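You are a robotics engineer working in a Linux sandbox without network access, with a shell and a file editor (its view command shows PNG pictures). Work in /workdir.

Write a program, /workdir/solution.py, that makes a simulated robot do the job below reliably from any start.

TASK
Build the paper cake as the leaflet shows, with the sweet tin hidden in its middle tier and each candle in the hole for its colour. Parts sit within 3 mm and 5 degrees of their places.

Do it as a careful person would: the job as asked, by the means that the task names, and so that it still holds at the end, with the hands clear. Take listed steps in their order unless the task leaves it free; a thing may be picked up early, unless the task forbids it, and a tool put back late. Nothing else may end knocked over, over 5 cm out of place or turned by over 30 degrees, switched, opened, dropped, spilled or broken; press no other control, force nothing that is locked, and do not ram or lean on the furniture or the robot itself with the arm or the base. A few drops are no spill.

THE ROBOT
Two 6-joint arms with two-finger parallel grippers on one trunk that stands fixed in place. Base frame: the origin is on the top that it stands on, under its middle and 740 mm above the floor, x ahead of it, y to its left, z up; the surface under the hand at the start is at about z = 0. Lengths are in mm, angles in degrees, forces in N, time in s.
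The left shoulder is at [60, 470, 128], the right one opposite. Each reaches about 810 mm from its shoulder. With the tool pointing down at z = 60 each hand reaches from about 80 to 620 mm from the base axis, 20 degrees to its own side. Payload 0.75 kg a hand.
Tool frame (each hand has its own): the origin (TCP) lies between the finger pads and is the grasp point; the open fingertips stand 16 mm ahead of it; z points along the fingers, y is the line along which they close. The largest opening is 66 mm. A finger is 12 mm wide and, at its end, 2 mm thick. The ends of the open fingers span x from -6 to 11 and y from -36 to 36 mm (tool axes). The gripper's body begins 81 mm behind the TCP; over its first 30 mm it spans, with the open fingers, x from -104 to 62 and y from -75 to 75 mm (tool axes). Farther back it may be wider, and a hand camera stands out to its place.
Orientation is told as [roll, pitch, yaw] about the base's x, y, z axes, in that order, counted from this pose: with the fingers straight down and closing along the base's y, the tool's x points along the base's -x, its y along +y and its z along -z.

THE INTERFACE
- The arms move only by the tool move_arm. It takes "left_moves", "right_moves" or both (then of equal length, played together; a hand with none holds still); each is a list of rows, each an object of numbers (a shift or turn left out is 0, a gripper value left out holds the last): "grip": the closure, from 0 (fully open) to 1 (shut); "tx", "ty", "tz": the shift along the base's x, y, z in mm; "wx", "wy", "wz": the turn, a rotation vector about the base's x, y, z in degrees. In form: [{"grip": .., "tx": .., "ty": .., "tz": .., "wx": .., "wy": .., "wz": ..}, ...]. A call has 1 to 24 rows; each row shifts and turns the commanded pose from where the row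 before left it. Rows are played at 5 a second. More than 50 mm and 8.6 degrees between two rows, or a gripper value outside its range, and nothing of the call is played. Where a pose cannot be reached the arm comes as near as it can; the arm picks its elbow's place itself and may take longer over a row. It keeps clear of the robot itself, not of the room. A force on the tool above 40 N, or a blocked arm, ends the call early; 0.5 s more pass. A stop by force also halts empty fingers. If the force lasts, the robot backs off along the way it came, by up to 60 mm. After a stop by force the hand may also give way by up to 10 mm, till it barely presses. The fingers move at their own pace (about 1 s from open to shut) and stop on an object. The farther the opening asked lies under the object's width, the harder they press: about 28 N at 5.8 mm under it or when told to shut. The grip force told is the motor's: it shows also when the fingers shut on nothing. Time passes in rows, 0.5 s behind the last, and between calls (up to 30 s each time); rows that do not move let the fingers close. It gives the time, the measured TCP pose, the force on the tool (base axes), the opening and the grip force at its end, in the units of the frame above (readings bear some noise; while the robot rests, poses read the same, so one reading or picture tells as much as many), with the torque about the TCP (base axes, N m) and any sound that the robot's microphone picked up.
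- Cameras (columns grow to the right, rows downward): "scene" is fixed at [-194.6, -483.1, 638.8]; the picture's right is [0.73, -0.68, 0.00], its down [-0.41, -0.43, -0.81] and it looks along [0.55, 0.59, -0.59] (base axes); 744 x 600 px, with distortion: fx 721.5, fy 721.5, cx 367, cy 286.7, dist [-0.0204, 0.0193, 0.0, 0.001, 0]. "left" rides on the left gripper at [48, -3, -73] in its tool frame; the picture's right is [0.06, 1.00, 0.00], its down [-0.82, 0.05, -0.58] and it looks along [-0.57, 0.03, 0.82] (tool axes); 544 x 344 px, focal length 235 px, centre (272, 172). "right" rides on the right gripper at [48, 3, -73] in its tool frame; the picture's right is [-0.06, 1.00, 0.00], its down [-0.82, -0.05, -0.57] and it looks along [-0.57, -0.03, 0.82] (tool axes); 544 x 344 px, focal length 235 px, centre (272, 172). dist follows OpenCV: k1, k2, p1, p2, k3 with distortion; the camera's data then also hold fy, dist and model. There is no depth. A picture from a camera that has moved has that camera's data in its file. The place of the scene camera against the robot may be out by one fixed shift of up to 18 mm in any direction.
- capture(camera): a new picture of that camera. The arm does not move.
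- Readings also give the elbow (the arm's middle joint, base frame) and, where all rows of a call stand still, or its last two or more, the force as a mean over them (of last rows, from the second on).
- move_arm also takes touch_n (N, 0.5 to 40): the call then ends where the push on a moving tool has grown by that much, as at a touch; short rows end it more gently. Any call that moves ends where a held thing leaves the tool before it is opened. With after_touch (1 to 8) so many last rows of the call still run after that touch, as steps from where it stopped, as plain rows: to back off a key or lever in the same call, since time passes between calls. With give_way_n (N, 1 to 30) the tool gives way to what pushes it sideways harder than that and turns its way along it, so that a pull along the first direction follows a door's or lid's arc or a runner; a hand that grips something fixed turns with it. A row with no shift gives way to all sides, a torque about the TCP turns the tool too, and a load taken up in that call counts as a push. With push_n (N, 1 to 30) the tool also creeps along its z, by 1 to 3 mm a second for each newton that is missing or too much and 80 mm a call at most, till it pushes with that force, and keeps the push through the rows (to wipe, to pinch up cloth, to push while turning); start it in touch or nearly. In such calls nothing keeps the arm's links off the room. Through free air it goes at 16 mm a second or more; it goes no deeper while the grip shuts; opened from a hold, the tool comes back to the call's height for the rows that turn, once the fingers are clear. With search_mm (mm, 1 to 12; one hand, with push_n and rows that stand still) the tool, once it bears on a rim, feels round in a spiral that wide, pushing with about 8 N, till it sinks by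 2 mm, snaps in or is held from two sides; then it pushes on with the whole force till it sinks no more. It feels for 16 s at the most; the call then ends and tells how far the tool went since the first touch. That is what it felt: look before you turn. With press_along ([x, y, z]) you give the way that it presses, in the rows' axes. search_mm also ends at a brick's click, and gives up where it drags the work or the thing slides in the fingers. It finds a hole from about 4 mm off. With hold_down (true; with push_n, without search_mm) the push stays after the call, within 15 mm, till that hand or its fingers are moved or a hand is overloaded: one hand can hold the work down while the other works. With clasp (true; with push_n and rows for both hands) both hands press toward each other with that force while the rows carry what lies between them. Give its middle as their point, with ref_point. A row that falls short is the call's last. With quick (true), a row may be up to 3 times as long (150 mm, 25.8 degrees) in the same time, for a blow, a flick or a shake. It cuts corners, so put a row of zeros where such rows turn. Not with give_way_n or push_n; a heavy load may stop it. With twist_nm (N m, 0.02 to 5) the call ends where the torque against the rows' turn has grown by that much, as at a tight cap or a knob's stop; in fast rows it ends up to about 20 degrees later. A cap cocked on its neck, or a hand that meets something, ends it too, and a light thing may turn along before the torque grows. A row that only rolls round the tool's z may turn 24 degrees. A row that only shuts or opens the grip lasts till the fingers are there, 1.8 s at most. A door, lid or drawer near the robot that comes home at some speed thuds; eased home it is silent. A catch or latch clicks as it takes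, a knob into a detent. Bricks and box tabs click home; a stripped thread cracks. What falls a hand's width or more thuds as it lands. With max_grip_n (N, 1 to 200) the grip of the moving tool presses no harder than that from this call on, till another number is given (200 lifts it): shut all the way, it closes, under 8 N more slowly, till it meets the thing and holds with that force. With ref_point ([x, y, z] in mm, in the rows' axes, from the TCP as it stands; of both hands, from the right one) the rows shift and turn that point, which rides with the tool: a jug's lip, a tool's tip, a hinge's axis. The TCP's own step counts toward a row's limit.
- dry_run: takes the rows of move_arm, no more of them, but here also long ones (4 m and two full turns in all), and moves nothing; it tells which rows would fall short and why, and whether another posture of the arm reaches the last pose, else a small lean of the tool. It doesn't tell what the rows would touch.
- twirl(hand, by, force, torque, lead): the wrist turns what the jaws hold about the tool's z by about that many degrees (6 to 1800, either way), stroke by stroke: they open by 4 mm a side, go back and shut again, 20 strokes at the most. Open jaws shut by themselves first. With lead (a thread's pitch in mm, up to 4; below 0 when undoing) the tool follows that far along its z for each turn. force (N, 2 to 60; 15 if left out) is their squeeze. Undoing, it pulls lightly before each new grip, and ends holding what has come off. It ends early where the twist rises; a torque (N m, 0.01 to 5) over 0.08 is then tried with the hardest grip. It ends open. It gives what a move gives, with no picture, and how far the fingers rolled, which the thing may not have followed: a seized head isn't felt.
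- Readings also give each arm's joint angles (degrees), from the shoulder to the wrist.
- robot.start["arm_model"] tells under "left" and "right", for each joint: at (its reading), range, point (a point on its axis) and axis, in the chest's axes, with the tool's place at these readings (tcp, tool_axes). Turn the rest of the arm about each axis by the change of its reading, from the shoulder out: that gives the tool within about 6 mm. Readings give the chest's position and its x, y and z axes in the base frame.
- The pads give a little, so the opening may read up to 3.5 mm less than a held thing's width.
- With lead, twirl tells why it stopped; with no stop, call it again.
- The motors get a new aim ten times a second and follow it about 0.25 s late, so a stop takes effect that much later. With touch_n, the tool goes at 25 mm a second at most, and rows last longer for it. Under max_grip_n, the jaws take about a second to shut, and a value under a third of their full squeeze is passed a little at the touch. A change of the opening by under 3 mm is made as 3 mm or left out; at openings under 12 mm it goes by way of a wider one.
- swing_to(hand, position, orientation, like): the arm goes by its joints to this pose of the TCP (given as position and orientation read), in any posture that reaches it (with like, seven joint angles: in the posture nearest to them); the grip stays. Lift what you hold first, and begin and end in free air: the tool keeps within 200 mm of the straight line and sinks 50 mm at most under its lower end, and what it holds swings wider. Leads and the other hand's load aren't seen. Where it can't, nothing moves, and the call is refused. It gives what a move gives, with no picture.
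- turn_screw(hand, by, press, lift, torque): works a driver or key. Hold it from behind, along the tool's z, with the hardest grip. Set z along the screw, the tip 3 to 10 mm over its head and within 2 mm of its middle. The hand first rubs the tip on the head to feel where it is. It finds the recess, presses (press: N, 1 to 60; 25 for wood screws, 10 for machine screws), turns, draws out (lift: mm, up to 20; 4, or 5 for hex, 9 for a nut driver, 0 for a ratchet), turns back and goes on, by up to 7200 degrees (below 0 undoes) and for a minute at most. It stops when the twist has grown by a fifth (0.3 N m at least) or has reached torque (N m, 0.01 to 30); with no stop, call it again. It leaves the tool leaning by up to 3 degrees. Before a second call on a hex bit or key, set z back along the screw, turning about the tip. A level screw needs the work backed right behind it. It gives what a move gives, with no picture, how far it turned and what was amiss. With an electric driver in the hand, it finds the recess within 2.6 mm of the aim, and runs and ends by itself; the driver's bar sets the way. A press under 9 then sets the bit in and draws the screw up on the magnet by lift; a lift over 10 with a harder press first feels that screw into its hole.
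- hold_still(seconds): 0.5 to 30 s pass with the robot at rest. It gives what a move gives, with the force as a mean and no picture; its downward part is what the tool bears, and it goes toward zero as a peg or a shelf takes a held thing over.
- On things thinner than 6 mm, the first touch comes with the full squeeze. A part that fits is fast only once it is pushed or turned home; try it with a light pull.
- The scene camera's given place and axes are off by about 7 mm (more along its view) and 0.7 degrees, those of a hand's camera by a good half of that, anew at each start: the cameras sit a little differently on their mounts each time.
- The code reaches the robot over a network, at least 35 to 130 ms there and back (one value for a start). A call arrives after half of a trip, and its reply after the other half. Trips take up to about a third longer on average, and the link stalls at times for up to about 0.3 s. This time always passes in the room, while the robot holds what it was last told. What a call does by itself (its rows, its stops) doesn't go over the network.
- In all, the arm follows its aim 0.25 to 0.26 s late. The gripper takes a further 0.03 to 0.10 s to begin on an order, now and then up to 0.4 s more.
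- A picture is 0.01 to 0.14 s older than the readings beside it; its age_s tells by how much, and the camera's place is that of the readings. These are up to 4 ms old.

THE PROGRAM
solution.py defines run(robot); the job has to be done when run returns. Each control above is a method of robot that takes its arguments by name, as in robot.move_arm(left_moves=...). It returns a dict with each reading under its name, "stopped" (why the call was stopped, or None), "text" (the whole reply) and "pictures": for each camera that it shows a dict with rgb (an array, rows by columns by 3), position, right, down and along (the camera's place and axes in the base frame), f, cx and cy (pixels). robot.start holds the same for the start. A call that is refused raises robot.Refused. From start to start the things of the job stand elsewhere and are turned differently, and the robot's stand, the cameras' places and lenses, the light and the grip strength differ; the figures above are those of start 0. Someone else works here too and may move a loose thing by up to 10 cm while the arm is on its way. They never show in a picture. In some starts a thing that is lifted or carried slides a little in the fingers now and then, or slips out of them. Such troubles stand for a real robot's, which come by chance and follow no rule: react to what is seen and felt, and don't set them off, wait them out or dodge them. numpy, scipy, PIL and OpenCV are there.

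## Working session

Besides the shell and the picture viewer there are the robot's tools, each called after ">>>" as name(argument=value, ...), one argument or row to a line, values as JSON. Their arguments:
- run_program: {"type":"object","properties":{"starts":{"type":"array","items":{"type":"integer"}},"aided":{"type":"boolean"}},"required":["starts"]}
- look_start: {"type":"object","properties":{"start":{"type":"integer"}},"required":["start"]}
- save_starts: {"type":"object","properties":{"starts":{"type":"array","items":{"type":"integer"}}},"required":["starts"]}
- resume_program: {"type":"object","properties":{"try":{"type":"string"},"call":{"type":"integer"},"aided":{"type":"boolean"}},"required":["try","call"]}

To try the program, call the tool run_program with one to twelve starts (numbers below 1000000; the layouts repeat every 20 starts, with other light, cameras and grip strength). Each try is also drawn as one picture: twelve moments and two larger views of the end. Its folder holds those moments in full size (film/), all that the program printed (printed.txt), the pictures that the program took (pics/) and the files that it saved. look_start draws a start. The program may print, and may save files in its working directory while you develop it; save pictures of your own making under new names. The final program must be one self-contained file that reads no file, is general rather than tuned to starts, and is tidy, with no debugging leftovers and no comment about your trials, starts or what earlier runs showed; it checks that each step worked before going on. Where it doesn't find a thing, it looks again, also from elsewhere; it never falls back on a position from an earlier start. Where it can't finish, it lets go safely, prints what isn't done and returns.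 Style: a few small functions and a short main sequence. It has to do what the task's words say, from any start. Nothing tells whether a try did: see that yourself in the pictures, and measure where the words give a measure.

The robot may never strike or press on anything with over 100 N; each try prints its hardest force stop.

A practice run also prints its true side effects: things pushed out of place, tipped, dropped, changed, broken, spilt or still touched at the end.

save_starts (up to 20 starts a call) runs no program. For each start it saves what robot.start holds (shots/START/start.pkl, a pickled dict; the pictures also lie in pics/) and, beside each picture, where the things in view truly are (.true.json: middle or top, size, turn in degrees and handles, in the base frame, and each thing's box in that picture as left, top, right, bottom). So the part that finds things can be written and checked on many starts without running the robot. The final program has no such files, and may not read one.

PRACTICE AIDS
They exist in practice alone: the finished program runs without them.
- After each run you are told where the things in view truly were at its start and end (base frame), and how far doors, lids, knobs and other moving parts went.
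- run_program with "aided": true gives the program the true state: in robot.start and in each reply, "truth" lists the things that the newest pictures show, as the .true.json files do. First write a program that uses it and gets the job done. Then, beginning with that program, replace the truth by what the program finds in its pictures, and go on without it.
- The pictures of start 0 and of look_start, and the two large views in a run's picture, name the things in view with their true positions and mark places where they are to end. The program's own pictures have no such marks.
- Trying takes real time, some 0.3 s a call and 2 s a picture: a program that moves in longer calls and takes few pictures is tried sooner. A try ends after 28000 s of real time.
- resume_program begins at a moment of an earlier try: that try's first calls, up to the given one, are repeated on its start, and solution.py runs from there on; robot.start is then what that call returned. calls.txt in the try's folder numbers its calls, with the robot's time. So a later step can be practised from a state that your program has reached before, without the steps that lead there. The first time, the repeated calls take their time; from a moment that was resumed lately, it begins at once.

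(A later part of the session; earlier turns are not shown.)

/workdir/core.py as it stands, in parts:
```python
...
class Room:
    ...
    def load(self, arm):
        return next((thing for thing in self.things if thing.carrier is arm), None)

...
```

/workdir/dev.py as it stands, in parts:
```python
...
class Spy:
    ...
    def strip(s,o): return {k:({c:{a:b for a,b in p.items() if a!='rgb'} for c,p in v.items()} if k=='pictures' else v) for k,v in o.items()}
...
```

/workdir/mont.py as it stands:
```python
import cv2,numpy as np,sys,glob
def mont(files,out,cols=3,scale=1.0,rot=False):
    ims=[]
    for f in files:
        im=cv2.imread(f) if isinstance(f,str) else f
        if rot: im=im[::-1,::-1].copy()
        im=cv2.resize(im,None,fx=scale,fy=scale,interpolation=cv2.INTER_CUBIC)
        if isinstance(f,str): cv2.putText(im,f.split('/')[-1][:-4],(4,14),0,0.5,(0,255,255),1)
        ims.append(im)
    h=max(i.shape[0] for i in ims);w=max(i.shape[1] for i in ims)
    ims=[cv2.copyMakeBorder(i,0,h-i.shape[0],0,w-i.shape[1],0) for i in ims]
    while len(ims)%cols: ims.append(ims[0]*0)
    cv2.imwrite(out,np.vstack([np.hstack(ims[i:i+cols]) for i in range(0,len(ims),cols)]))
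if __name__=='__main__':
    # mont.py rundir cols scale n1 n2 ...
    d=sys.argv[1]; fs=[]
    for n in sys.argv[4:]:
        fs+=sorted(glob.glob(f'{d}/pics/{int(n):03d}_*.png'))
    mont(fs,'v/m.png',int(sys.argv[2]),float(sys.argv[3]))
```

```bash
cd /workdir && cat src/g_survey.py src/h_plan.py src/i_handle.py src/y_main.py
```

```text
# ---------------------------------------------------------------- finding the things

def wall_at(x):
    return frame(spin(2, -np.pi / 2) @ spin(0, np.radians(-30)), [x, 0, 0])


def survey(room):
    """Pictures of the whole working area, from new places each time."""
    pictures = []
    for arm in room.arms:
        for x, y in ((420, 330), (260, 330), (210, 150), (380, 190)):
            pictures += room.view(arm, np.array([x, y * np.sign(arm.shoulder[1]), 20]), 250, 2, steep=0.8)
    return pictures


def likely(find):
    return find.share > 0.27 and find.covered > 0.1


def take_stock(room, shapes):
    """Puts a thing into the room for each of the shapes, looking again while any is missing."""
    for _ in range(4):
        pictures, room.pictures = room.pictures + survey(room), []
        cake = find_cake(room)
        if np.abs(cake - room.cake.pose).max() > 8:
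            room.cake.put(cake)
            continue
        for shape in dict.fromkeys(shapes):
            for find in recognise(shape, pictures, room.things) if len(room.all(shape)) < shapes.count(shape) else []:
                known, found = room.all(shape), Thing(shape, find.pose)
                if likely(find) and len(known) < shapes.count(shape) and all(
                        norm(other.middle - found.middle) > shape.size for other in known):
                    room.things.append(found)
                    note("stock", found, find)
        if all(len(room.all(shape)) == shapes.count(shape) for shape in shapes):
            break


def get_to_know(room):
    """Finds the cake, learns the arms' errors on it, and then finds everything else."""
    wall = Thing(BACK_WALL, wall_at(470))
    room.things += [wall, room.cake]
    room.cake.put(find_cake(room))
    wall.put(wall_at(max(470, room.cake.middle[0] + 110)))
    if not any(learn_arms(room) for _ in range(4)):
        raise Trouble("the looks at the cake base do not agree")
    take_stock(room, [DRUM, TOP_TIER, LID, TIN, STAR, *[ROSE] * 4, *CANDLES.values(), TRAY, TRAY])
    for tray in room.all(TRAY):
        if sum(norm(thing.middle - tray.middle) < 150 for thing in room.things if thing.shape in CANDLES.values()) > 2:
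            tray.shape = RACK_TRAY
    farthest = max(apply(thing.pose, thing.shape.hull)[:, 0].max() for thing in room.things if thing is not wall)
    wall.put(wall_at(max(farthest + 15, wall.pose[0, 3])))
    room.floor = 30


def seek(room, thing):
    """Searches for a thing that is not where it was: first around that place, then everywhere."""
    others, pictures = room.without(thing), []
    for search in range(3):
        pictures += survey(room) if search else room.view(room.nearer_arm(thing.middle), thing.middle * [1, 1, 0.3], 260, 4)
        for find in recognise(thing.shape, pictures, others):
            if likely(find):
                return thing.put(find.pose)
    raise Trouble(f"the {thing.shape.name} is nowhere to be seen")


def examine(room, arm, thing):
    """Looks closely at a thing, and corrects its pose and those of its neighbours."""
    pictures = room.view(arm, thing.middle, 105 + 1.3 * thing.shape.size, 3, thing)
    others = room.without(thing)
    for other in others:
        if other.carrier is None and len(other.shape.edges) and distance([other], thing.middle[None], 80)[0] < 60:
            doubt = [3, 3, 3, 3, 3, 3] if other.shape is ROSE else [0.1, 0.1, 1, 2, 2, 0.5]
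            fitted = fit(other, pictures, room.things, doubt)
            if fitted.share > 0.4 and fitted.count > 30:
                other.put(fitted.pose)
    find = max(assess(thing.shape, thing.pose, pictures, others), identify(thing.shape, thing.middle, pictures, others),
               key=lambda find: find.score)
    note("examine", thing, find, pictures)
    if not likely(find):
        seek(room, thing)
        raise Trouble(f"the {thing.shape.name} had moved")
    thing.put(find.pose)


# ---------------------------------------------------------------- choosing grips and ways

SPARE, LET_GO = 10, 6  # how much wider than a thing the fingers open to take it and to leave it
HOP_COST = 2.0
Hop = namedtuple("Hop", "arm grip seat next_arm")


class Seat(Thing):
    """A place for a thing: on the table, or on a base into whose rim it slides by depth."""

    def __init__(self, pose, base=None, depth=0):
        super().__init__(None)
        self.base, self.depth = base, depth
        self.put(pose, base)

    def turned(self, turn):
        return Seat(self.pose @ turn, self.base, self.depth)


def opened(hold, spare):
    return np.clip(hold.width + spare, 13, WIDEST)


def sample_grips(thing):
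    """Tool poses in the thing's frame. If it is held already, the first is the present one."""
    hold, count = thing.shape.hold, 4000
    most_lean = 1.25 if tilt(thing.pose) < 15 else np.pi
    turns = leaning(0, RANDOM.uniform(-most_lean, most_lean, count))
    middles = np.c_[np.zeros(count), hold.offset * RANDOM.choice([-1, 1], count), RANDOM.uniform(hold.low, hold.high, count)]
    grips = frame(turns, middles - RANDOM.uniform(-3, 12, (count, 1)) * turns[..., 2])
    grips = grips[looseness(hold, grips) < 2][:int(190 * most_lean ** 1.5)]
    if isinstance(thing.carrier, Arm):
        grips[0] = inverse(thing.local)
    return grips


def looseness(hold, grips):
    """A cost for each grip that grows as less of the thing lies on the pads."""
    heights = np.arange(hold.low, hold.high, 0.5)
    x, _, z = np.moveaxis(apply(inverse(grips), heights[:, None] * UP), -1, 0)
    length = 0.5 * ((z < 14) & (z > -15) & (np.abs(x) < 9.5 - 0.35 * z)).sum(-1)
    return (10 / (length + 0.1)) ** 2


def awkwardness(room, arm, thing, pose, grips, spare):
    """A cost for each grip and yaw with the thing at a pose: it grows as the hand comes nearer to anything."""
    hold = thing.shape.hold
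    tools = pose @ frame(spin(2, hold.yaws)) @ grips[:, None]
    others = room.without(thing)
    opening = opened(hold, spare)
    ease = np.where(tools[..., 2, 2] < -0.3, 2.5, 0)
    keep = ease > 0
    tips = apply(tools[keep], [[x, side * (opening / 2 + 1), 15] for x in (-4, 4) for side in (1, -1)])
    ease[keep] *= np.minimum(distance(others, tips, 3), tips[..., 2]).min(1) > 1.5
    for height in (0, HOVER, 20):
        keep = ease > 0.3
        ease[keep] *= arm.reaches(arm.solve(shifted(tools[keep], height * UP)), 0.05)
        keep = ease > 0.3
        joints = arm.solve(shifted(tools[keep], height * UP))
        centres, radii = arm.body(joints, opening)
        clear = (distance([Thing(thing.shape, pose)], centres, 50) - radii).min(1) > 1.5
        gaps = room.gaps(arm, joints, opening, others, alone=True)
        ease[keep] = np.minimum(ease[keep], clear * (gaps / (2.5 + 0.3 * radii)).min(1))
    return np.where(ease > 0.3, (0.8 / np.maximum(ease, 0.3)) ** 2 + 0.6 * (1 + tools[..., 2, 2]), np.inf)


def resting_places(room, thing, seat):
    """Places where a thing can be left for the other hand, or for another grip."""
    if thing.shape is STAR:
        return [seat.turned(frame(spin(2, yaw))) for yaw in np.radians([30, 60, 90, 120, 150])]
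    spots = np.c_[RANDOM.uniform([120, -260], [420, 260], (600, 2)), np.full(600, 5)]
    room_there = distance(room.without(thing), spots, 80) - np.ptp(thing.shape.hull[:, 0]) / 2
    merit = np.where(room_there > 22, 2.5 * room_there - norm(spots - [260, 0, 0], axis=1), -np.inf)
    turns = [(0, 0)] + [(yaw, 90) for yaw in range(0, 360, 45) if tilt(thing.pose) > 30] + [(0, 180)] * int(tilt(thing.pose) > 135)
    places = []
    while len(places) < 4 * len(turns) and merit.max() > -np.inf:
        spot = spots[merit.argmax()]
        places += [Seat(pose) for pose in resting(thing.shape, np.array([[*spot[:2], 0, *turn] for turn in turns]))]
        merit[norm(spots - spot, axis=1) < 55] = -np.inf
    return places


def plan(room, thing, seat):
    """The first hop of the easiest way to bring a thing to its seat, if need be by way of resting places."""
    grips = sample_grips(thing)
    loose = looseness(thing.shape.hold, grips)
    stations, tables = [Seat(thing.pose), seat], []
    for last_chance in (False, True):
        stations += resting_places(room, thing, seat) if last_chance else []
        tables += [[awkwardness(room, arm, thing, station.pose, grips, LET_GO if station is seat else SPARE) for arm in room.arms]
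                   for station in stations[len(tables):]]
        easiest = np.min(tables, -1)  # by station, arm and grip
        if isinstance(thing.carrier, Arm):
            easiest[0] = np.inf
            easiest[0, room.arms.index(thing.carrier), 0] = loose[0] = 0
        hops = easiest[:, None] + easiest + loose + HOP_COST
        total, onward = dijkstra(np.minimum(hops.min((2, 3)), 1e6).T, True, 1, True)
        if total[0] < 2.2 * HOP_COST:
            break
    if total[0] >= 1e6:
        raise Trouble(f"no way to bring the {thing.shape.name} to its place")
    stop = onward[0]
    side, grip = np.unravel_index(hops[0, stop].argmin(), hops.shape[2:])
    taken, left = (frame(spin(2, thing.shape.hold.yaws[tables[k][side][grip].argmin()])) for k in (0, stop))
    if isinstance(thing.carrier, Arm):
        taken = np.eye(4)
    next_side = side if stop == 1 else hops[stop, onward[stop]].min(1).argmin()
    plan.info = (total[0], stop, onward[stop], easiest[0, side, grip], easiest[stop, side, grip], loose[grip])
    return Hop(room.arms[side], taken @ grips[grip], stations[stop].turned(left @ inverse(taken)), room.arms[next_side])


# ---------------------------------------------------------------- taking and leaving things

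LANDMARK_DOUBTS = [0.2, 0.2, 0.3, 1.5, 1.5, 1.5], [0.05, 0.05, 0.05, 0.7, 0.7, 0.7]


def confirm(room, arm, thing):
    """One more look, to be sure that the thing has not moved."""
    picture = arm.look()
    fitted = fit(thing, [picture], room.things, [2, 2, 2, 2, 2, 2], (5, 3, 2))
    across = np.cross(apply(fitted.pose, thing.shape.middle) - thing.middle, unit(thing.middle - picture.camera[:3, 3]))
    note("confirm", thing, fitted)
    if fitted.share < 0.15 or norm(across) > 3:
        raise Trouble(f"the {thing.shape.name} is not where it was")


def holds(arm, thing):
    return -4.5 < arm.opening - thing.shape.hold.width < 3 and arm.opening > 1


def pick(room, arm, thing, grip):
    target = thing.pose @ grip
    room.park(arm.other)
    arm.open_to(opened(thing.shape.hold, SPARE))
    room.travel(arm, arm.solve(shifted(target, HOVER * UP)))
    confirm(room, arm, thing)
    for height in (30, 18, 8, 2, 0):
        arm.line(shifted(target, height * UP))
        note("down", arm.pose[:3, 3] - target[:3, 3] - height * UP)
        if height < 30 and arm.pose[2, 3] > target[2, 3] + height + 3.5:
            raise Trouble(f"the fingers cannot get down to the {thing.shape.name}")
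    miss = to_six(inverse(arm.pose) @ target)
    arm.grasp()
    note("gripped", thing, arm.opening, miss)
    if not holds(arm, thing):
        raise Trouble(f"the fingers missed the {thing.shape.name}")
    thing.put(arm.pose @ to_pose(miss * [0, 1, 0, 1, 0, 1]) @ inverse(grip), arm)
    arm.line(shifted(arm.pose, HOVER * UP))


def measure_held(room, arm, thing, base, pictures):
    """Finds how the held thing lies against the base that it is to go on, whatever the arms' errors are."""
    if base:
        follow_cake(room, pictures)
    for picture in pictures:
        for landmark, doubt in zip(dict.fromkeys([room.cake, base or room.cake]), LANDMARK_DOUBTS):
            seen = fit(Thing(landmark.shape, landmark.pose), [picture], room.without(landmark), doubt, (6, 3, 2),
                       frame(place=thing.pose[:3, 3]))
            if seen.count > 20 and seen.share > 0.3:
                picture.correction = landmark.pose @ inverse(seen.pose) @ picture.correction
        picture.correction = arm.pose @ inverse(picture.hands[arm]) @ picture.correction
    slips = arm.pose @ to_pose(RANDOM.normal(size=(800, 6)) * [0, 12, 0, 4, 0, 5]) @ thing.local
    guesses = thing.pose, slips[cover(thing.shape, slips, pictures).argmax()]
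    kept, slipped = (fit(thing, pictures, room.things, [0.7, 4, 0.7, 3, 1.5, 3], (6, 3, 2, 2), arm.pose, guess)
                     for guess in guesses)
    fitted = slipped if slipped.count > 1.3 * kept.count + 4 else kept
    note("held", thing, fitted, pictures, fitted is slipped)
    if fitted.share < 0.15:
        raise Trouble(f"cannot see how the {thing.shape.name} lies in the hand")
    turned = norm(to_six(inverse(thing.pose) @ fitted.pose)[:3])
    thing.put(fitted.pose, arm)
    if turned > 9:
        raise Trouble(f"the {thing.shape.name} has turned in the hand")


def set_down(room, arm, thing, seat):
    """Lowers a held thing into its seat. Where it meets the rim, it is lifted and tried a little to one side."""
    def above(height):
        return shifted(seat.pose, height * UP) @ inverse(thing.local)

    room.park(arm.other)
    room.travel(arm, arm.solve(above(HOVER)))
    for attempt in range(21):
        if attempt % 3 == 0:
            arm.line(above(seat.depth + 16))
            pictures = room.view(arm.other, seat.pose[:3, 3] + (seat.depth + 9) * UP, 160, 2, thing, 0.5, arm.pose[:3, [2]].T)
            measure_held(room, arm, thing, seat.base, pictures + [arm.look()])
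        arm.line(above(seat.depth + 4), 4)
        foot, aside = thing.local[:3, 3], 0.33 * attempt ** 0.5 * spin(2, 2.4 * attempt)[:, 0]
        arm.line_up(foot, seat.pose[:3, 3] + (seat.depth + 2) * UP + aside, 0.3 if seat.depth else 0.8)
        note("settled", thing.pose[:3, 3] - seat.pose[:3, 3], tilt(thing.pose))
        halfway = seat.pose[2, 3] + seat.depth / 2
        lag = arm.lower(foot, halfway, 2.2 + 0.07 * attempt) if seat.depth else 0
        note("lowered", thing.pose[:3, 3] - seat.pose[:3, 3], tilt(thing.pose))
        if not seat.depth or thing.pose[2, 3] < halfway:
            arm.shift([0.7 * arm.lower(foot, seat.pose[2, 3] - 5, 3) * UP])
            note("home", thing, thing.pose[:3, 3] - seat.pose[:3, 3], tilt(thing.pose), f"attempt {attempt}")
            return let_go(arm, thing, LET_GO if seat.base else SPARE)
        arm.shift([lag * UP])
    raise Trouble(f"the {thing.shape.name} does not go in")


def let_go(arm, thing, spare):
    thing.put(thing.pose)
    arm.open_to(opened(thing.shape.hold, spare))
    arm.line(shifted(arm.pose, HOVER * UP))


def recover(room, thing):
    """After trouble: opens hands that hold nothing and lifts both hands clear."""
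    for arm in room.arms:
        if thing.carrier is arm and not holds(arm, thing):
            thing.put(thing.pose)
        if not room.load(arm) and arm.opening < opened(thing.shape.hold, LET_GO) - 2:
            arm.open_to(opened(thing.shape.hold, SPARE))
        if room.gaps(arm, arm.joints[None], arm.opening, room.things).min() < 8:
            arm.line(shifted(arm.pose, 30 * UP), 4)


def in_place(thing, seat):
    off = inverse(seat.pose) @ thing.pose
    yaw = np.degrees(np.arcsin(abs(off[1, 0]))) * (thing.shape is STAR)
    note("in place?", thing, apply(off, thing.shape.middle) - thing.shape.middle, tilt(off), yaw)
    most_off, most_turn = (3.5, 7) if seat.base.shape is CAKE and seat.depth > 8 else (2.6, 4.5)
    return norm(apply(off, thing.shape.middle) - thing.shape.middle) < most_off and np.hypot(tilt(off), yaw) < most_turn


def bring(room, thing, seat):
    """Takes a thing to its seat, hop by hop, till a close look shows it there."""
    arm = room.nearer_arm(thing.middle)
    for _ in range(8):
        try:
            if not isinstance(thing.carrier, Arm):
                examine(room, arm, thing)
                if in_place(thing, seat):
                    thing.put(thing.pose, room.cake)
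                    return True
            hop = plan(room, thing, seat)
            note("plan", thing, hop, plan.info)
            if hop.arm is arm and thing.carrier is not arm:
                pick(room, arm, thing, hop.grip)
            if thing.carrier is hop.arm:
                set_down(room, hop.arm, thing, hop.seat)
                arm = hop.next_arm
            else:
                arm = hop.arm
        except Trouble as trouble:
            print(trouble)
            recover(room, thing)
    return False


# ---------------------------------------------------------------- the job

def steps(room):
    """The leaflet's steps: a shape, the shape that it goes on, where on that, and how deep it slides in."""
    yield TIN, CAKE, BOSS_TOP * UP, 0
    yield DRUM, CAKE, TIER_TOP * UP, BOSS_TOP - TIER_TOP
    yield LID, DRUM, 36 * UP, 6
    yield TOP_TIER, LID, 10 * UP, 14
    yield STAR, TOP_TIER, 20 * UP, 18
    for paint, hole in CANDLE_HOLES.items():
        yield CANDLES[paint], CAKE, hole - 15 * UP, 15
    for hole in sorted(ROSE_HOLES, key=lambda hole: -apply(room.cake.pose, hole)[1]):
        yield ROSE, CAKE, hole - 8.3 * UP, 8.3


def build(room):
    for shape, base_shape, place, depth in steps(room):
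        base = room.all(base_shape)[0]
        thing = max((thing for thing in room.all(shape) if thing.carrier is None), key=lambda thing: tilt(thing.pose))
        if not bring(room, thing, Seat(frame(room.cake.pose[:3, :3], apply(base.pose, place)), base, depth)):
            raise Trouble(f"the {shape.name} is not in its place")


def run(robot):
    room = Room(robot)
    try:
        get_to_know(room)
        build(room)
        for arm in room.arms:
            room.park(arm)
    except Trouble as trouble:
        print("Not done:", trouble)
```

```bash
cd /workdir && cat dev.py sm.sh nt.sh ov.py meas.py; ./nt.sh 021_start1 1080 1165
```

```text
"""dev logging around core"""
import sys,pickle,time,json; sys.path.insert(0,'/workdir')
import core
from core import *
np.set_printoptions(precision=2,suppress=True,linewidth=170)
rad=np.radians
LOG=[];MOVES=[];G=dict(tag='',room=None)
def tag(t): G['tag']=t
_look=Arm.look
def look(s):
    cap=s.robot.capture;box={}
    class R:
        def capture(_,**k): box['o']=cap(**k);return box['o']
    r=s.robot;s.robot=R();p=_look(s);s.robot=r;o=box['o'];room=G['room']
    sh=dict(o['pictures'][s.side])
    LOG.append(dict(call=len(RAW)-1,tag=G['tag'],side=s.side,shot=sh,read=s.read.copy(),opening=s.opening,truth=o.get('truth'),mount=s.mount,all={b.side:(b.read.copy(),b.opening) for b in room.arms},
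        things=[(t.shape.name,t.pose,'arm' if isinstance(t.carrier,Arm) else None if t.carrier is None else 'cake') for t in room.things]));p.n=len(LOG)-1
    return p
Arm.look=look
_init=Room.__init__
RAW=[]
class Spy:
    def __init__(s,r): s.r=r;s.start=r.start;s.Refused=r.Refused;RAW.append(('start',{},s.strip(r.start)))
    def strip(s,o): return {k:({c:{a:b for a,b in p.items() if a!='rgb'} for c,p in v.items()} if k=='pictures' else v) for k,v in o.items()}
    def __getattr__(s,n):
        def f(**k):
            o=getattr(s.r,n)(**k);RAW.append((n,k,s.strip(o)));return o
        return f
def init(s,robot): _init(s,Spy(robot));G['room']=s
Room.__init__=init
def save():
    room=G['room'];cake=[t for t in room.things if t.shape is CAKE]
    pickle.dump(dict(raw=RAW,log=LOG,moves=MOVES,cake=cake[0].pose if cake else None,errors={a.side:a.errors for a in room.arms}),open('log.pkl','wb'))
NAMES={'sweet tin':TIN,'middle tier drum':DRUM,'tier lid':LID,'top tier':TOP_TIER,'star topper':STAR,'paper rose':ROSE,**{p+' paper candle':s for p,s in CANDLES.items()}}

import builtins
OUT=open('notes.txt','w')
def true_of(th):
    return ''
def fmt(w,th=None):
    if isinstance(w,np.ndarray): return str(w.round(1)).replace('  ',' ').replace('[ ','[')
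    if isinstance(w,Thing): return w.shape.name
    if isinstance(w,Find): return f"c{w.covered:.2f} s{w.share:.2f} t{tilt(w.pose):.1f} mid{apply(w.pose,th.shape.middle).round(1)} moved{(apply(w.pose,th.shape.middle)-th.middle).round(1)}"
    if isinstance(w,Fit):
        ax=th.carrier.pose if isinstance(th.carrier,Arm) else frame(place=th.middle)
        return f"s{w.share:.2f} n{w.count} d{to_six(inverse(ax)@w.pose@inverse(th.pose)@ax).round(1)} tip{(w.pose[:3,3]-th.pose[:3,3]).round(2)}"
    if isinstance(w,Hop):
        g=w.grip;return f"{w.arm.side} lean{np.degrees(np.arctan2(g[2,0],-g[2,2]))*-1:.0f} z{g[2,3]:.0f} to{w.seat.pose[:3,3].round()} t{tilt(w.seat.pose):.0f}"
    if isinstance(w,list): return ' '.join(f"#{p.n}:{(apply(p.correction,th.pose[:3,3])-th.pose[:3,3]).round(1)}" for p in w)
    if isinstance(w,tuple): return str(np.array(w).round(1))
    if isinstance(w,float): return f'{w:.1f}'
    return str(w)
import os;os.makedirs('ov',exist_ok=True)
def overlay(name,pics,th,pose,size=220):
    room=G['room'];keep=th.local;th.put(pose,th.carrier);ims=[]
    for p in pics:
        mid=th.middle-(8*UP if isinstance(th.carrier,Arm) else 0);r=int(max(1.3*th.shape.size,25)*p.focal/norm(p.camera[:3,3]-mid));c=p.pixels(apply(inverse(p.camera),mid));s=size/2/max(r,5)
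        M=np.array([[-s,0,size/2+s*c[0]],[0,-s,size/2+s*c[1]]]);im=cv2.warpAffine((255*np.clip(p.rgb[...,::-1],0,1)**.7).astype(np.uint8),M,(size,size),flags=cv2.INTER_CUBIC)
        for t in room.things:
            if len(t.shape.edges) and (t is th or t is room.cake or t.carrier is room.cake):
                rows=p.match(t,2,[o for o in room.things if o.shape is not STAR or t.shape is not STAR])
                ok=(rows[:,7]>0)&(np.abs((rows[:,:3]*rows[:,3:6]).sum(1)-rows[:,6])<.9)
                for (x,y),g in zip(p.pixels(apply(inverse(p.camera),rows[:,:3]))@M[:,:2].T+M[:,2],ok):
                    if 0<=x<size and 0<=y<size: im[int(y):int(y)+2,int(x):int(x)+2]=((0,255,0) if t is th else (255,255,0)) if g else (255,0,255)
        cv2.putText(im,f'{name} #{p.n}',(2,10),0,.35,(0,255,255));ims.append(im)
    th.local=keep
    for k,im in enumerate(ims): cv2.imwrite(f'ov/{len(RAW)-1:04d}_{name.replace(" ","_")}_{k}.jpg',im,[1,92])
def note(*w):
    th=next((x for x in w if isinstance(x,Thing)),None);pics=next((x for x in w if isinstance(x,list)),None);f=next((x for x in w if isinstance(x,(Fit,Find))),None)
    if pics and th and f: overlay(w[0]+' '+th.shape.name,pics,th,f.pose)
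    if w[0]=='examine': w=w[:3]
    if w[0] in('held','settled','gripped') : w=w+(true_of(th),) if th else w
    th=next((x for x in w if isinstance(x,Thing)),None);G['tag']=w[0]
    print(f'[{len(RAW)-1} #{len(LOG)-1}]',*[fmt(x,th) for x in w],file=OUT,flush=True)
core.note=note
def pr(*w): builtins.print(*w);note('TROUBLE',*[str(x) for x in w])
core.print=pr
MODE=json.load(open('/workdir/mode.json'))
_steps=core.steps
import re
def steps(room):
    for s in _steps(room):
        if re.search(MODE.get('only','.'),s[0].name): yield s
core.steps=steps
def verdict(robot):
    T=robot.capture(camera='scene').get('truth')
    if not T: return
    for side in('left','right'): T=T+[t for t in robot.capture(camera=side)['truth'] if not any(u['name']==t['name'] and u['centre']==t['centre'] for u in T)]
    c=[t for t in T if t['name']=='paper cake base'][0];G_=inverse(frame(spin(2,rad(c['yaw'])),c['centre'][:2]+[0]));out=[]
    for t in T:
        sh=NAMES.get(t['name']);p=apply(G_,t['centre'])
        if sh is None: continue
        want={TIN:[0,0,77],DRUM:[0,0,81.2],LID:[0,0,108],TOP_TIER:[0,0,125],STAR:[0,0,163]}.get(sh)
        if sh is ROSE: want=min(ROSE_HOLES,key=lambda h:norm(h-p))+4*UP
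        if want is None: want=CANDLE_HOLES[sh.name.split()[0]]+23*UP
        out.append(f"{sh.name.split()[0]}:{norm(p-want):.1f}/{t['tilt']}"+(f"/y{(t['yaw']-c['yaw']+90)%180-90:.0f}" if sh is STAR else ''))
    note('VERDICT',' '.join(out))
def run(robot):
    try: core.run(robot)
    finally: save();note('cpu',time.process_time());verdict(robot)
#!/bin/bash
# sm.sh RUNNO : summary
for d in runs/$1_start*; do echo "== ${d#runs/} $(grep cpu $d/notes.txt | cut -d' ' -f3-) hops $(grep -c home $d/notes.txt) tries $(grep home $d/notes.txt | awk '$NF>0{printf "%s:%s ",$4,$NF}')"
grep VERDICT $d/notes.txt | cut -d' ' -f4- | tr ' ' '\n' | awk -F'[:/]' '{n++; if($2>1.9||$3>2||$1=="star")printf "%s ",$0} END{print "n="n}'
grep TROUBLE $d/notes.txt | sed 's/ #[0-9]*//; s/TROUBLE //' | cut -c1-80 | uniq -f1 -c | sed 's/^ *//' | head -${2:-12}; done
#!/bin/bash
# nt.sh RUN from to [excl regex]
awk -v a=$2 -v b=$3 '{n=substr($1,2)+0; if(n>=a&&n<=b)print}' runs/$1/notes.txt | grep -vE "${4:-zzzz}" | sed 's/  */ /g; s/-0\. /0 /g; s/\([0-9]\)\. /\1 /g; s/\([0-9]\)\.\]/\1]/g' | cut -c1-170
import sys,glob,re,cv2
from mont import mont
ims=[cv2.imread(f) for r in sys.argv[3:] for f in sorted(glob.glob(f'runs/{r}/ov/*.jpg')) if re.search(sys.argv[1],f.split('/')[-1])]
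print(len(ims));mont(ims[:24],'v/m.png',int(sys.argv[2]),1)
from core import *
import core,pickle,sys
from mont import mont
np.set_printoptions(precision=2,suppress=True,linewidth=170)
rad=np.radians
class FakeRobot:
    def __init__(s,k=0): s.start=pickle.load(open(f'/workdir/shots/{k}/start.pkl','rb'))
def load(run,k=None):
    d=pickle.load(open(run+'/log.pkl','rb'))
    k=int(run.split('start')[-1])%20
    r=FakeRobot(k);A={s:Arm(r,s) for s in('left','right')}
    A['left'].other,A['right'].other=A['right'],A['left']
    for s in A: A[s].errors=d['errors'][s]
    P=[]
    for e in d['log']:
        a=A[e['side']];a.other.read,a.other.opening=e['all'][a.other.side];a.read=e['read'];a.mount=e.get('mount',a.mount);a.opening=e['opening'];p=Picture(a,e['shot']);p.e=e;P.append(p)
    return d,A,P
def tool(A,e,side):
    a=A[side];return a.base@forward(e['all'][side][0]+rad(a.errors[:6]))[0]
def rectify(p,T,u,v,o,ur,vr,res=.1):
    """image on plane through o (frame T) with axes u,v; grid lines every 5"""
    us=np.arange(ur[0],ur[1],res);vs=np.arange(vr[1],vr[0],-res)
    pts=np.array(o)+us[None,:,None]*np.array(u)+vs[:,None,None]*np.array(v)
    px=p.pixels(apply(inverse(p.camera)@T,pts)).astype(np.float32)
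    im=cv2.remap(p.e['shot']['rgb'][...,::-1].copy(),px[...,0],px[...,1],cv2.INTER_CUBIC)
    im=(255*(im/255.)**.6).astype(np.uint8);ov=im.copy()
    st=10 if ur[1]-ur[0]>70 else 5
    for x in range(int(np.ceil(ur[0]/st))*st,int(ur[1]),st):
        c=int((x-ur[0])/res);cv2.line(ov,(c,0),(c,im.shape[0]),(255,255,0));cv2.putText(im,str(x),(c+1,10),0,.33,(0,255,255)) if x%(2*st)==0 else 0
    for y in range(int(np.ceil(vr[0]/st))*st,int(vr[1]),st):
        c=int((vr[1]-y)/res);cv2.line(ov,(0,c),(im.shape[1],c),(255,255,0));cv2.putText(im,str(y),(1,c-1),0,.33,(0,255,255)) if y%(2*st)==0 else 0
    return cv2.addWeighted(im,.8,ov,.2,0)
NAMES={'sweet tin':TIN,'middle tier drum':DRUM,'tier lid':LID,'top tier':TOP_TIER,'star topper':STAR,'paper rose':ROSE,**{p+' paper candle':s for p,s in CANDLES.items()}}
def truth(d,k):
    T=[]
    src=json.load(open(f'/workdir/shots/{k%20}/pics/000_scene.true.json'))['things']+[t for e in d['log'] for t in (e['truth'] or [])]
    for t in src:
        if not any(u['name']==t['name'] and (t['name']!='paper rose' or norm(np.subtract(u['centre'],t['centre']))<5) for u in T): T.append(t)
    return T
def true_things(d,k):
    T=truth(d,k);c=[t for t in T if t['name']=='paper cake base'][0];G=d['cake']@inverse(frame(spin(2,rad(c['yaw'])),c['centre'][:2]+[0]))
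    G=frame(place=d['cake'][:3,3]-(c['centre'][:2]+[0]))
    out=[]
    for t in T:
        if t['name'] in NAMES:
            th=Thing(NAMES[t['name']],G@frame(spin(2,rad(t['yaw'])),t['centre'][:2]+[t['foot_top_z'][0]]));th.t=t;th.c=apply(G,t['centre']);out.append(th)
    return out
def draw(p,things,scale=1,mask=False):
    im=cv2.resize((255*np.clip(p.rgb[...,::-1],0,1)**.8).astype(np.uint8),None,fx=scale,fy=scale,interpolation=cv2.INTER_CUBIC)
    if mask:
        cs,_=cv2.findContours(cv2.resize(p.fingers.astype(np.uint8),None,fx=scale,fy=scale,interpolation=0),cv2.RETR_LIST,1);cv2.drawContours(im,cs,-1,(0,255,255),1)
    for th in things:
        e=th.shape.outline(apply(inverse(th.pose),p.camera[:3,3]));w=apply(th.pose,e[:,:3]);w=w[~hidden([t for t in things if t.shape is not STAR],w,p.camera[:3,3])]
        for x,y in (p.pixels(apply(inverse(p.camera),w))+.5)*scale:
            if 0<=x<im.shape[1] and 0<=y<im.shape[0]: cv2.circle(im,(int(x),int(y)),1 if scale>1 else 0,(255,255,0),-1)
    return im[::-1,::-1].copy()
import json
SH={s.name:s for s in [CAKE,TIN,DRUM,LID,TOP_TIER,STAR,ROSE,TRAY,RACK_TRAY,BACK_WALL,TRUNK,*CANDLES.values()]}
def things_at(p): return [Thing(SH[n],T) for n,T,c in p.e['things']]
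[1080 #213] miss [-0.6 0 -0.6]
[1081 #213] miss [0.5 0.2 -0.1]
[1082 #213] miss [0 -0.2 0.4]
[1082 #213] settled [-0.2 0 10.7] 0.6
[1083 #213] lower 4.5 3.1 [0.2 1.1 -1.4]
[1083 #213] lowered [0 1.1 9.3] 0.9
[1086 #213] miss [-0.3 3 3.1]
[1087 #213] miss [-0.4 -0.1 -0.5]
[1088 #213] miss [-0.3 -0.3 -0.2]
[1089 #213] miss [0.2 0.7 0.1]
[1090 #213] miss [0.1 0.1 1.1]
[1090 #213] settled [0.1 -0.4 11.4] 0.4
[1091 #213] lower 4.7 2.5 [0.8 1 -2.2]
[1091 #213] lowered [0.9 0.6 9.2] 0.2
[1099 #216] cake cake base s0.47 n241 d[ 0 0 0.6 -0.2 -2 0.6] tip[-0.2 -2.03 0 ]
[1099 #216] held rose s0.37 n60 d[ 0.5 1.1 -0.2 0.1 0.5 -4.3] tip[-1.59 -1.57 3.96] #214:[-1.7 1.8 4.8] #215:[-0.9 1 2.3] #216:[-1.5 -0.2 2.5] False 
[1101 #216] miss [0.7 0.7 2.8]
[1102 #216] miss [0.2 0.7 2.7]
[1103 #216] miss [0.2 0.8 2.6]
[1104 #216] miss [-0.6 -0.3 1.5]
[1105 #216] miss [-0.9 -2.1 -4.5]
[1106 #216] miss [-0.2 -1.7 -3.3]
[1107 #216] miss [0.5 -0.7 -1.1]
[1107 #216] settled [0.9 -0.2 9.2] 0.3
[1108 #216] lower 4.8 1.4 [0.1 0.2 -3.4]
[1109 #216] lower 2.1 3.5 [0.3 0.5 0 ]
[1109 #216] lowered [1.3 0.5 5.8] 0.2
[1112 #216] miss [1.8 4.1 13.2]
[1113 #216] miss [-0.6 1.1 2.8]
[1114 #216] miss [-0.2 1.5 2.8]
[1115 #216] miss [-0.3 1.4 2.8]
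[1116 #216] miss [-0.7 0.1 2.6]
[1117 #216] miss [-0.2 0.5 2.5]
[1118 #216] miss [0.7 -0.6 1.5]
[1118 #216] settled [0.1 -0.7 11.8] 1.5
[1119 #216] lower 5.0 0 [-0.2 -0.4 -5.7]
[1120 #216] lower 2.4 2.3 [0.2 0.4 -0.1]
[1121 #216] lower 2.3 4.1 [0.2 0.4 -0.5]
[1121 #216] lowered [0.3 -0.3 5.5] 1.8
[1124 #216] miss [0.4 1.4 1.8]
[1125 #216] miss [0.3 0.6 2.1]
[1126 #216] miss [0.4 0.8 2 ]
[1127 #216] miss [-0.2 -0.8 -4.1]
[1128 #216] miss [-1 -1.6 -1.7]
[1129 #216] miss [-0.6 0.6 -0.4]
[1130 #216] miss [-1 -0.9 -0.7]
[1130 #216] settled [-0.3 -1.3 9.6] 1.0
[1131 #216] lower 5.1 1.6 [0.1 0.5 -3.5]
[1132 #216] lower 2.5 4.2 [0.3 0.7 0.2]
[1132 #216] lowered [0.1 0 6.3] 0.6
[1140 #219] cake cake base s0.31 n176 d[0 0 -0.3 1.4 -1 2 ] tip[ 1.41 -1.05 0 ]
[1140 #219] held rose s0.28 n49 d[ -0.1 2.1 0 1.5 0 -12.4] tip[-4.41 -5.64 10.79] #217:[-3.2 4.7 9.4] #218:[-3.9 1.2 4.7] #219:[-4 -1 6] True 
[1142 #219] miss [2.1 4.7 11.5]
[1143 #219] miss [2.5 5.5 9.3]
[1144 #219] miss [1.6 3.7 5.1]
[1145 #219] miss [-0.2 1.6 4.9]
[1146 #219] miss [-0.8 0.3 4.8]
[1147 #219] miss [-1 0.1 4.8]
[1148 #219] miss [-0.9 0.2 4.8]
[1148 #219] settled [-1.1 1 15.1] 4.2
[1149 #219] lower 5.2 5.1 [0.6 0.8 -0.2]
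[1149 #219] lowered [-0.5 1.8 15 ] 4.7
[1152 #219] miss [0.8 4.4 4.7]
[1153 #219] TROUBLE the right arm stopped: stopped in row 9 (right hand): the force on the tool passed its limit at 47 N (the readings are from after the stop); the comma
[1154 #219] TROUBLE no way to bring the rose to its place
[1154 #219] TROUBLE no way to bring the rose to its place
[1154 #219] TROUBLE no way to bring the rose to its place
[1154 #219] TROUBLE no way to bring the rose to its place
[1154 #219] TROUBLE no way to bring the rose to its place
[1154 #219] TROUBLE no way to bring the rose to its place
[1154 #219] TROUBLE no way to bring the rose to its place
[1154 #219] TROUBLE Not done: the rose is not in its place
[1154 #219] cpu 71.3
[1154 #219] VERDICT drum:0.2/0 lid:1.7/0 top:1.7/0 star:1.0/0/y1 red:0.4/0 orange:0.2/0 yellow:1.0/0 green:0.8/0 blue:0.3/0 purple:0.9/0 pink:0.4/0 rose:95.0/0 rose:1.3/0
```

```bash
cd /workdir && export OMP_NUM_THREADS=1 OPENBLAS_NUM_THREADS=1; ./nt.sh 021_start1 1020 1079 "down|miss"; python ov.py '^1[01].._held_rose' 6 021_start1
```

```text
[1020 #203] lower 2.8 0.7 [0.1 0 -2.1]
[1021 #203] lower 1.5 0.3 [0.2 -0.1 -1.8]
[1021 #203] lowered [0.2 -0.1 2.5] 1.2
[1022 #203] lower 6.0 4.6 [0.2 -0.7 -1.4]
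[1023 #203] home rose [0.3 -0.8 1 ] 1.4 attempt 1
[1037 #206] examine rose c0.75 s0.58 t4.7 mid[462.2 78.1 15.8] moved[-0.3 0.5 -0.4]
[1037 #206] in place? rose [0.7 -0.5 1.2] 2.8 0.0
[1047 #209] examine rose c0.78 s0.57 t0.3 mid[ 210.8 -174.5 10.8] moved[ 1.2 -0.2 0.4]
[1047 #209] in place? rose [172.2 29 -5.1] 0.0 0.0
[1047 #209] plan rose right lean24 z28 to[252 -5 4] t0 [ 3.3 1 -9999 0.2 0.3 0.7]
[1050 #210] confirm rose s0.61 n30 d[ 2.5 3.4 0 -1.4 0.8 -0.7] tip[-2.08 1.31 -0.65]
[1057 #210] gripped rose 25.8 [-0.2 -0.2 0.1 -0.3 1.5 -0.2] 
[1066 #213] cake cake base s0.63 n361 d[ 0 0 0.2 -0.4 0.6 0.2] tip[-0.36 0.58 -0.01]
[1066 #213] held rose s0.41 n68 d[-0.1 -0.5 0.1 -0.3 -0.5 -3.2] tip[-0.15 -0.88 3.03] #211:[-1.1 0.3 0.3] #212:[-1.1 0.3 1.2] #213:[-0.8 -0.5 1.5] False 
[1074 #213] settled [-0.2 0.2 9.4] 0.8
[1075 #213] lower 4.4 4.2 [0.9 1.7 -0.2]
[1075 #213] lowered [0.7 1.9 9.2] 1.2
12
```

View /workdir/v/m.png

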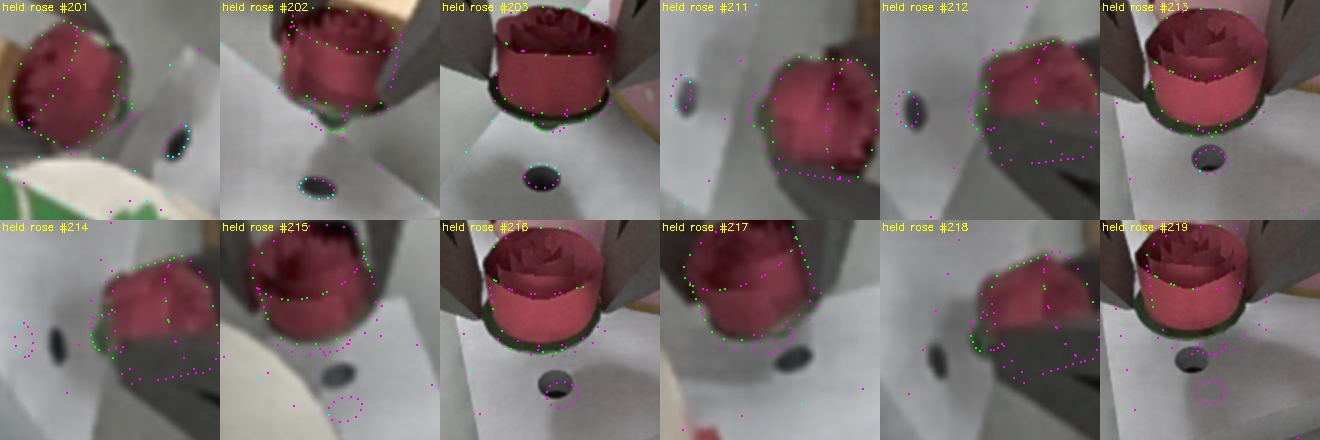

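```bash
cd /workdir && export OMP_NUM_THREADS=1 OPENBLAS_NUM_THREADS=1; cat > t19.py <<'E'
import sys,pickle,re,numpy as np
for run in sys.argv[1:]:
    d=pickle.load(open(f'runs/{run}/log.pkl','rb'));print('==',run)
    cake={}
    for e in d['log']:
        for t in e['truth'] or []:
            if t['name']=='paper cake base': cake[e['call']]=(t['centre'][0],t['centre'][1],t['yaw'])
    ks=sorted(cake);line='';last=None
    for l in open(f'runs/{run}/notes.txt'):
        n=int(l[1:].split()[0]);w=l.split('] ',1)[1].strip();w=re.sub(r'\s+',' ',w)
        if w.startswith('plan'): print(line) if line else 0;line=' '.join(w.split()[1:5])[:32]+':'
        elif w.startswith('held'):
            c=cake[max(k for k in ks if k<=n)]
            line+=f' |M{n}'+(f'{np.subtract(c,last).round(1)}' if last and c!=last else '');last=c
        elif w.startswith('settled'): s=np.array(re.findall(r'-?\d+\.\d*',w)[:3],float)
        elif w.startswith('lowered'):
            t=np.array(re.findall(r'-?\d+\.\d*',w)[:3],float);line+=f' ({s[0]:.1f},{s[1]:.1f} z{t[2]:.0f})'
        elif w.startswith('home'): line+=' HOME'+w[w.index('['):w.index(']')+1]
        elif w.startswith('TROUBLE'): line+=' !'+w[8:30]
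    print(line)
E
python t19.py 021_start0 021_start2 021_start3 021_start1 | cut -c1-260
```

```text
== 021_start0
sweet tin left lean-6: |M154 (-0.3,0.4 z-1) HOME[-0.1 -0.2 -1.9]
drum left lean4 z30: |M201 (0.3,0.1 z8) (-0.1,0.4 z9) (0.2,-0.7 z8) |M231[-2.  3.  0.] (1.0,0.7 z3) HOME[0.8 -0.4 0.8]
lid left lean-2 z28: |M283 (-0.1,0.1 z0) HOME[-0.2 0.6 -2.1]
top tier left lean-9: |M337 (-0.2,0.2 z6) HOME[-0.3 -0. -0.9]
star right lean32 z48: |M389 (1.1,-0.2 z6) HOME[1.8 1. 1.1]
red candle right lean-4: |M443 (0.2,0.1 z3) HOME[0.9 1.2 -1.1]
red candle left lean-29: |M480 (0.3,0.1 z13) (-0.7,1.3 z15) (0.3,-0.4 z15) |M515[-2.  1.  0.] (0.4,0.4 z14) (-0.9,-0.0 z16) (1.0,-0.6 z16) |M548[-2.  2.  1.] (-0.4,0.6 z6) HOME[0.9 -2.2 -0.4]
orange candle right lean0: |M600 (-0.7,-0.4 z1) HOME[-0.2 0.9 0.2]
orange candle left lean-24: |M637 (0.0,0.3 z6) HOME[0.1 -1.2 2.7]
yellow candle left lean32:
yellow candle left lean33: !the fingers cannot get
yellow candle left lean32: |M716 (0.8,-0.2 z7) HOME[0.6 -0. -0.5]
green candle right lean53: |M774 (1.0,-0.0 z14) (-0.3,0.3 z16) (0.1,-0.3 z15) |M804[-3. -2. -2.] (0.5,0.3 z7) HOME[0.4 2. 1. ]
blue candle right lean-30: |M858[0. 0. 1.] (0.1,0.0 z15) (-0.2,0.4 z14) (-0.1,-0.7 z14) |M891[-1. -1. -1.] (-0.2,-0.2 z12) (-0.3,-0.6 z15) (0.4,-0.5 z14) |M930[-3. -2. -1.] (-0.8,1.2 z7) HOME[0.9 2. -0.5]
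purple candle right lean-26: |M989[1. 0. 0.] (0.0,-0.2 z14) (-0.2,0.2 z14) (0.1,0.1 z14) |M1024 (0.1,0.5 z14) (-0.5,-0.1 z15) (0.8,-0.0 z14) |M1058 !the purple candle has 
purple candle right lean-22: |M1069 (-0.5,0.3 z2) HOME[0.5 2.5 0.9]
purple candle right lean-26: !the cake base had move
purple candle right lean-26: |M1126 (-0.2,0.1 z7) HOME[0.3 1. -0.7]
pink candle right lean-23: |M1176 (0.1,0.1 z13) (-0.4,0.0 z6) HOME[1.3 -0.4 -1. ]
rose right lean139 z6: |M1236[-1. -2.  0.] (0.0,-0.5 z2) HOME[0.5 0.7 -0. ]
rose left lean-34 z27: |M1275 (0.1,-0.0 z4) HOME[1.4 -2. -0.1]
rose right lean49 z22: |M1323[ 1. -1.  0.] (0.3,-0.7 z3) HOME[-0.1 1. 0.2]
rose left lean-42 z28: |M1360 (-0.2,-0.2 z5) (-0.1,0.2 z3) HOME[-0.1 0.3 0. ]
rose right lean19 z29: |M1425[0. 1. 1.] (-0.1,0.2 z3) HOME[0.9 0.5 0.5]
rose right lean18 z29: |M1476 (1.3,1.0 z7) (-0.1,0.0 z7) (0.5,-0.1 z8) |M1512[-2. -2. -1.] (0.4,0.4 z4) HOME[0.7 1.6 -0.5]
== 021_start2
sweet tin left lean0: |M157 (0.4,-0.0 z3) HOME[1. -1.2 -1.4]
drum left lean-2 z33: |M202 (0.0,-1.0 z1) HOME[-1.1 -0.9 0.7]
lid left lean24 z28: |M251[-1.  1.  0.] (-0.1,-0.1 z3) HOME[0.2 0.7 -1.8]
top tier left lean12: |M297 (-0.5,1.2 z4) HOME[-1.8 2.5 -0.3]
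star right lean28 z51: |M352[-1.  1.  0.] (0.3,-0.5 z7) HOME[0. 0.7 1.7]
red candle right lean15: |M409 (-0.6,0.3 z2) HOME[-0.5 0.8 0.9]
red candle left lean-21: |M449 (-0.3,0.2 z6) HOME[0.6 -0.4 -0.6]
orange candle right lean-12: |M506 (-0.2,-0.3 z2) HOME[0.2 1.2 0.9]
orange candle left lean-21: |M546 (-0.0,0.1 z8) HOME[0.1 -0.4 -0.9]
yellow candle left lean-37:
yellow candle left lean37: |M612 (-0.8,0.0 z11) (-0.5,0.2 z10) (0.9,-0.8 z14) |M654[-1.  0.  0.] (0.4,0.7 z6) HOME[-1. -0.6 -0.3]
green candle right lean48: |M710 (-0.4,-0.6 z7) HOME[-0.1 -0.5 0.5]
blue candle right lean-27: |M766 (0.1,-0.2 z15) (0.1,0.9 z15) (0.4,-0.4 z14) |M804[-2. -3. -1.] (0.3,-0.0 z9) (-0.5,0.0 z14) (0.3,-0.4 z14) |M841[-4. -4. -2.] (-0.3,0.6 z7) HOME[0.6 0.9 -0.5]
purple candle right lean-21: |M893 (-0.4,0.2 z7) HOME[0.4 -0.1 -0.3]
pink candle right lean-21: |M949 (-0.8,-0.1 z15) (-0.2,0.1 z15) (0.0,-0.6 z15) |M987[-1. -1.  0.] (0.2,0.6 z15) (-0.6,0.8 z14) (0.8,-0.2 z14) |M1027[-2. -3.  1.] (0.0,0.9 z11) (-0.7,-0.8 z6) HOME[0.5 -1.3 -3.8]
rose right lean49 z20: |M1082[ 0. -1.  0.] (-0.1,-0.5 z3) HOME[-0.5 1. -0.3]
rose left lean25 z28: |M1123 (0.4,0.0 z5) (-0.3,0.2 z5) (-0.0,-0.2 z4) HOME[1.6 -3.6 -3.5]
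rose left lean-17 z29: !the cake base had move
rose left lean-17 z29: |M1202[ 1.  1. -1.] (-0.1,-0.1 z4) HOME[0.7 -1.2 0. ]
rose left lean-21 z29:
rose left lean-21 z28: |M1269[ 1. -1.  0.] (1.2,-0.2 z3) HOME[0.4 -1. -1.5]
rose right lean-29 z28: |M1325 (0.0,-0.3 z6) (-0.2,0.2 z7) (-0.1,-0.5 z7) |M1354[-2. -3.  1.] (0.1,0.2 z3) HOME[1.4 2. -0. ]
rose right lean-31 z28: |M1410 (-0.1,-0.1 z4) HOME[1.4 0.3 -1. ]
== 021_start3
sweet tin left lean25: |M155 (0.1,0.2 z2) HOME[0.5 -0.4 -1.2]
drum left lean-7 z31: |M200 (-0.1,0.5 z4) HOME[-0.1 0.2 -0.3]
lid left lean1 z29: |M255 (0.1,-0.1 z2) HOME[0.5 -0.3 -2.7]
top tier left lean-0: |M304 (-0.0,0.2 z13) (-0.3,0.4 z6) HOME[-1.1 0.3 -0.1]
star right lean-21 z51: |M363 (-0.1,0.0 z6) HOME[0.7 -0.4 1.3]
red candle right lean16: |M419 (0.1,0.0 z1) HOME[-0.5 1.4 0.9]
red candle left lean-21: |M458 (-0.0,-0.3 z7) HOME[1.7 -1.1 -0.4]
orange candle right lean9: |M510 (0.7,-0.2 z1) HOME[1.1 0.9 1. ]
orange candle left lean-21: |M549 (-0.2,-0.2 z6) HOME[1. -1.8 1.5]
yellow candle left lean38:
yellow candle left lean-40: |M613[ 0. -1.  0.] (0.2,-0.0 z6) HOME[0.4 -0.4 -0.1]
green candle right lean-39: |M670 (0.2,0.9 z14) (-0.0,0.4 z15) (-0.5,-0.5 z11) |M710[-1. -1.  0.] (-0.6,0.8 z15) (-0.7,0.0 z7) HOME[-0.6 1.3 0.5]
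blue candle right lean-21: |M771[-1.  0.  0.] (-0.0,0.2 z7) HOME[-0.6 1.4 0.3]
purple candle right lean-22: |M824 (-0.1,-0.0 z7) HOME[0.4 0.6 -0.2]
pink candle right lean-22: |M876 (0.0,-0.1 z17) (-0.1,0.1 z16) (-0.0,-0.2 z16) |M911[-2. -5.  0.] (0.4,0.7 z15) (-0.8,-0.1 z14) (0.5,-0.3 z15) |M945[-2. -4.  0.] (0.4,1.2 z14) (-0.1,-0.8 z7) HOME[-0.1 1.2 -0.1]
rose right lean-112 z13: |M1006 (0.0,-0.5 z3) HOME[0.2 1.1 0.7]
rose left lean-40 z27: |M1043 (0.1,0.0 z3) HOME[0.2 -0.6 -1.5]
rose right lean-32 z29: |M1093 (-0.1,-0.4 z1) HOME[0.5 1.4 -0.3]
rose left lean26 z27: |M1132 (0.1,0.6 z7) (-0.3,0.1 z7) (0.3,-0.5 z7) !the cake base had move
rose left lean29 z27: |M1185 (-0.0,-0.2 z8) (-0.1,0.5 z3) HOME[1.4 -0.6 0.8]
rose right lean29 z28: |M1241[-1. -1.  0.] (-0.3,-0.3 z4) HOME[0. 0.7 0.7]
rose right lean-18 z29: |M1295 (0.1,-0.0 z7) (-0.4,0.2 z6) (0.2,-0.4 z5) |M1327[-1.  0.  0.] (0.9,0.8 z7) (-0.5,-0.3 z7) (0.9,-0.3 z3) HOME[2.1 1. -0.9]
== 021_start1
sweet tin left lean29: |M158 (-0.0,0.6 z2) HOME[1.4 -1.2 -1.3]
drum left lean-8 z31: |M207 (0.1,-0.2 z4) HOME[0.9 -0.7 -1. ]
lid left lean12 z28: |M259 (0.3,0.3 z2) HOME[0.4 0.2 -1.6]
top tier left lean2: |M309 (-0.6,-0.8 z5) HOME[-0.3 -0.5 -0.9]
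star right lean20 z56: |M370[0. 1. 0.] (-0.0,0.0 z9) HOME[0.4 0.2 1.2]
red candle right lean-17: |M421 (-0.4,0.4 z2) HOME[-0.5 1.6 0.8]
red candle left lean-25: |M461 (-0.1,-0.2 z5) HOME[0.5 -1.7 -0.2]
orange candle right lean-21: |M517[ 0.  0. -1.] (0.1,0.4 z2) HOME[0.1 1.1 1.6]
orange candle left lean-22: |M553 (-0.7,0.3 z7) HOME[0.7 -0.2 -0.4]
yellow candle left lean-39:
yellow candle left lean-41: |M621 (-0.1,0.1 z6) HOME[-0.1 -0.5 0.6]
green candle right lean-43: |M676[ 0. -1.  0.] (-0.1,-0.0 z7) HOME[0.4 0.5 0. ]
blue candle right lean-19: |M727 (0.1,0.2 z7) HOME[0.4 0.9 -0.1]
purple candle right lean-22: |M778 (-0.0,0.2 z7) HOME[0.5 1.5 -0.7]
pink candle right lean-24: |M832 (-0.1,0.2 z13) (-0.5,0.8 z5) HOME[0.8 0.9 -0.7]
rose right lean44 z20: |M894 (-0.0,0.5 z3) HOME[0.2 2.5 -0. ]
rose left lean-22 z28: |M936 (0.1,0.1 z3) HOME[1.8 -1.3 -1.8]
rose left lean38 z28:
rose left lean40 z28: |M1003 (0.1,-0.1 z7) (-0.2,0.1 z2) HOME[0.3 -0.8 1. ]
rose right lean24 z28: |M1066 (-0.2,0.2 z9) (-0.2,0.0 z9) (0.1,-0.4 z9) |M1099[-1. -2.  1.] (0.9,-0.2 z6) (0.1,-0.7 z6) (-0.3,-1.3 z6) |M1140[1. 0. 0.] (-1.1,1.0 z15) !the right arm stopped: !no way to bring the ro !no way to bring the ro !no way to bring the 
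```

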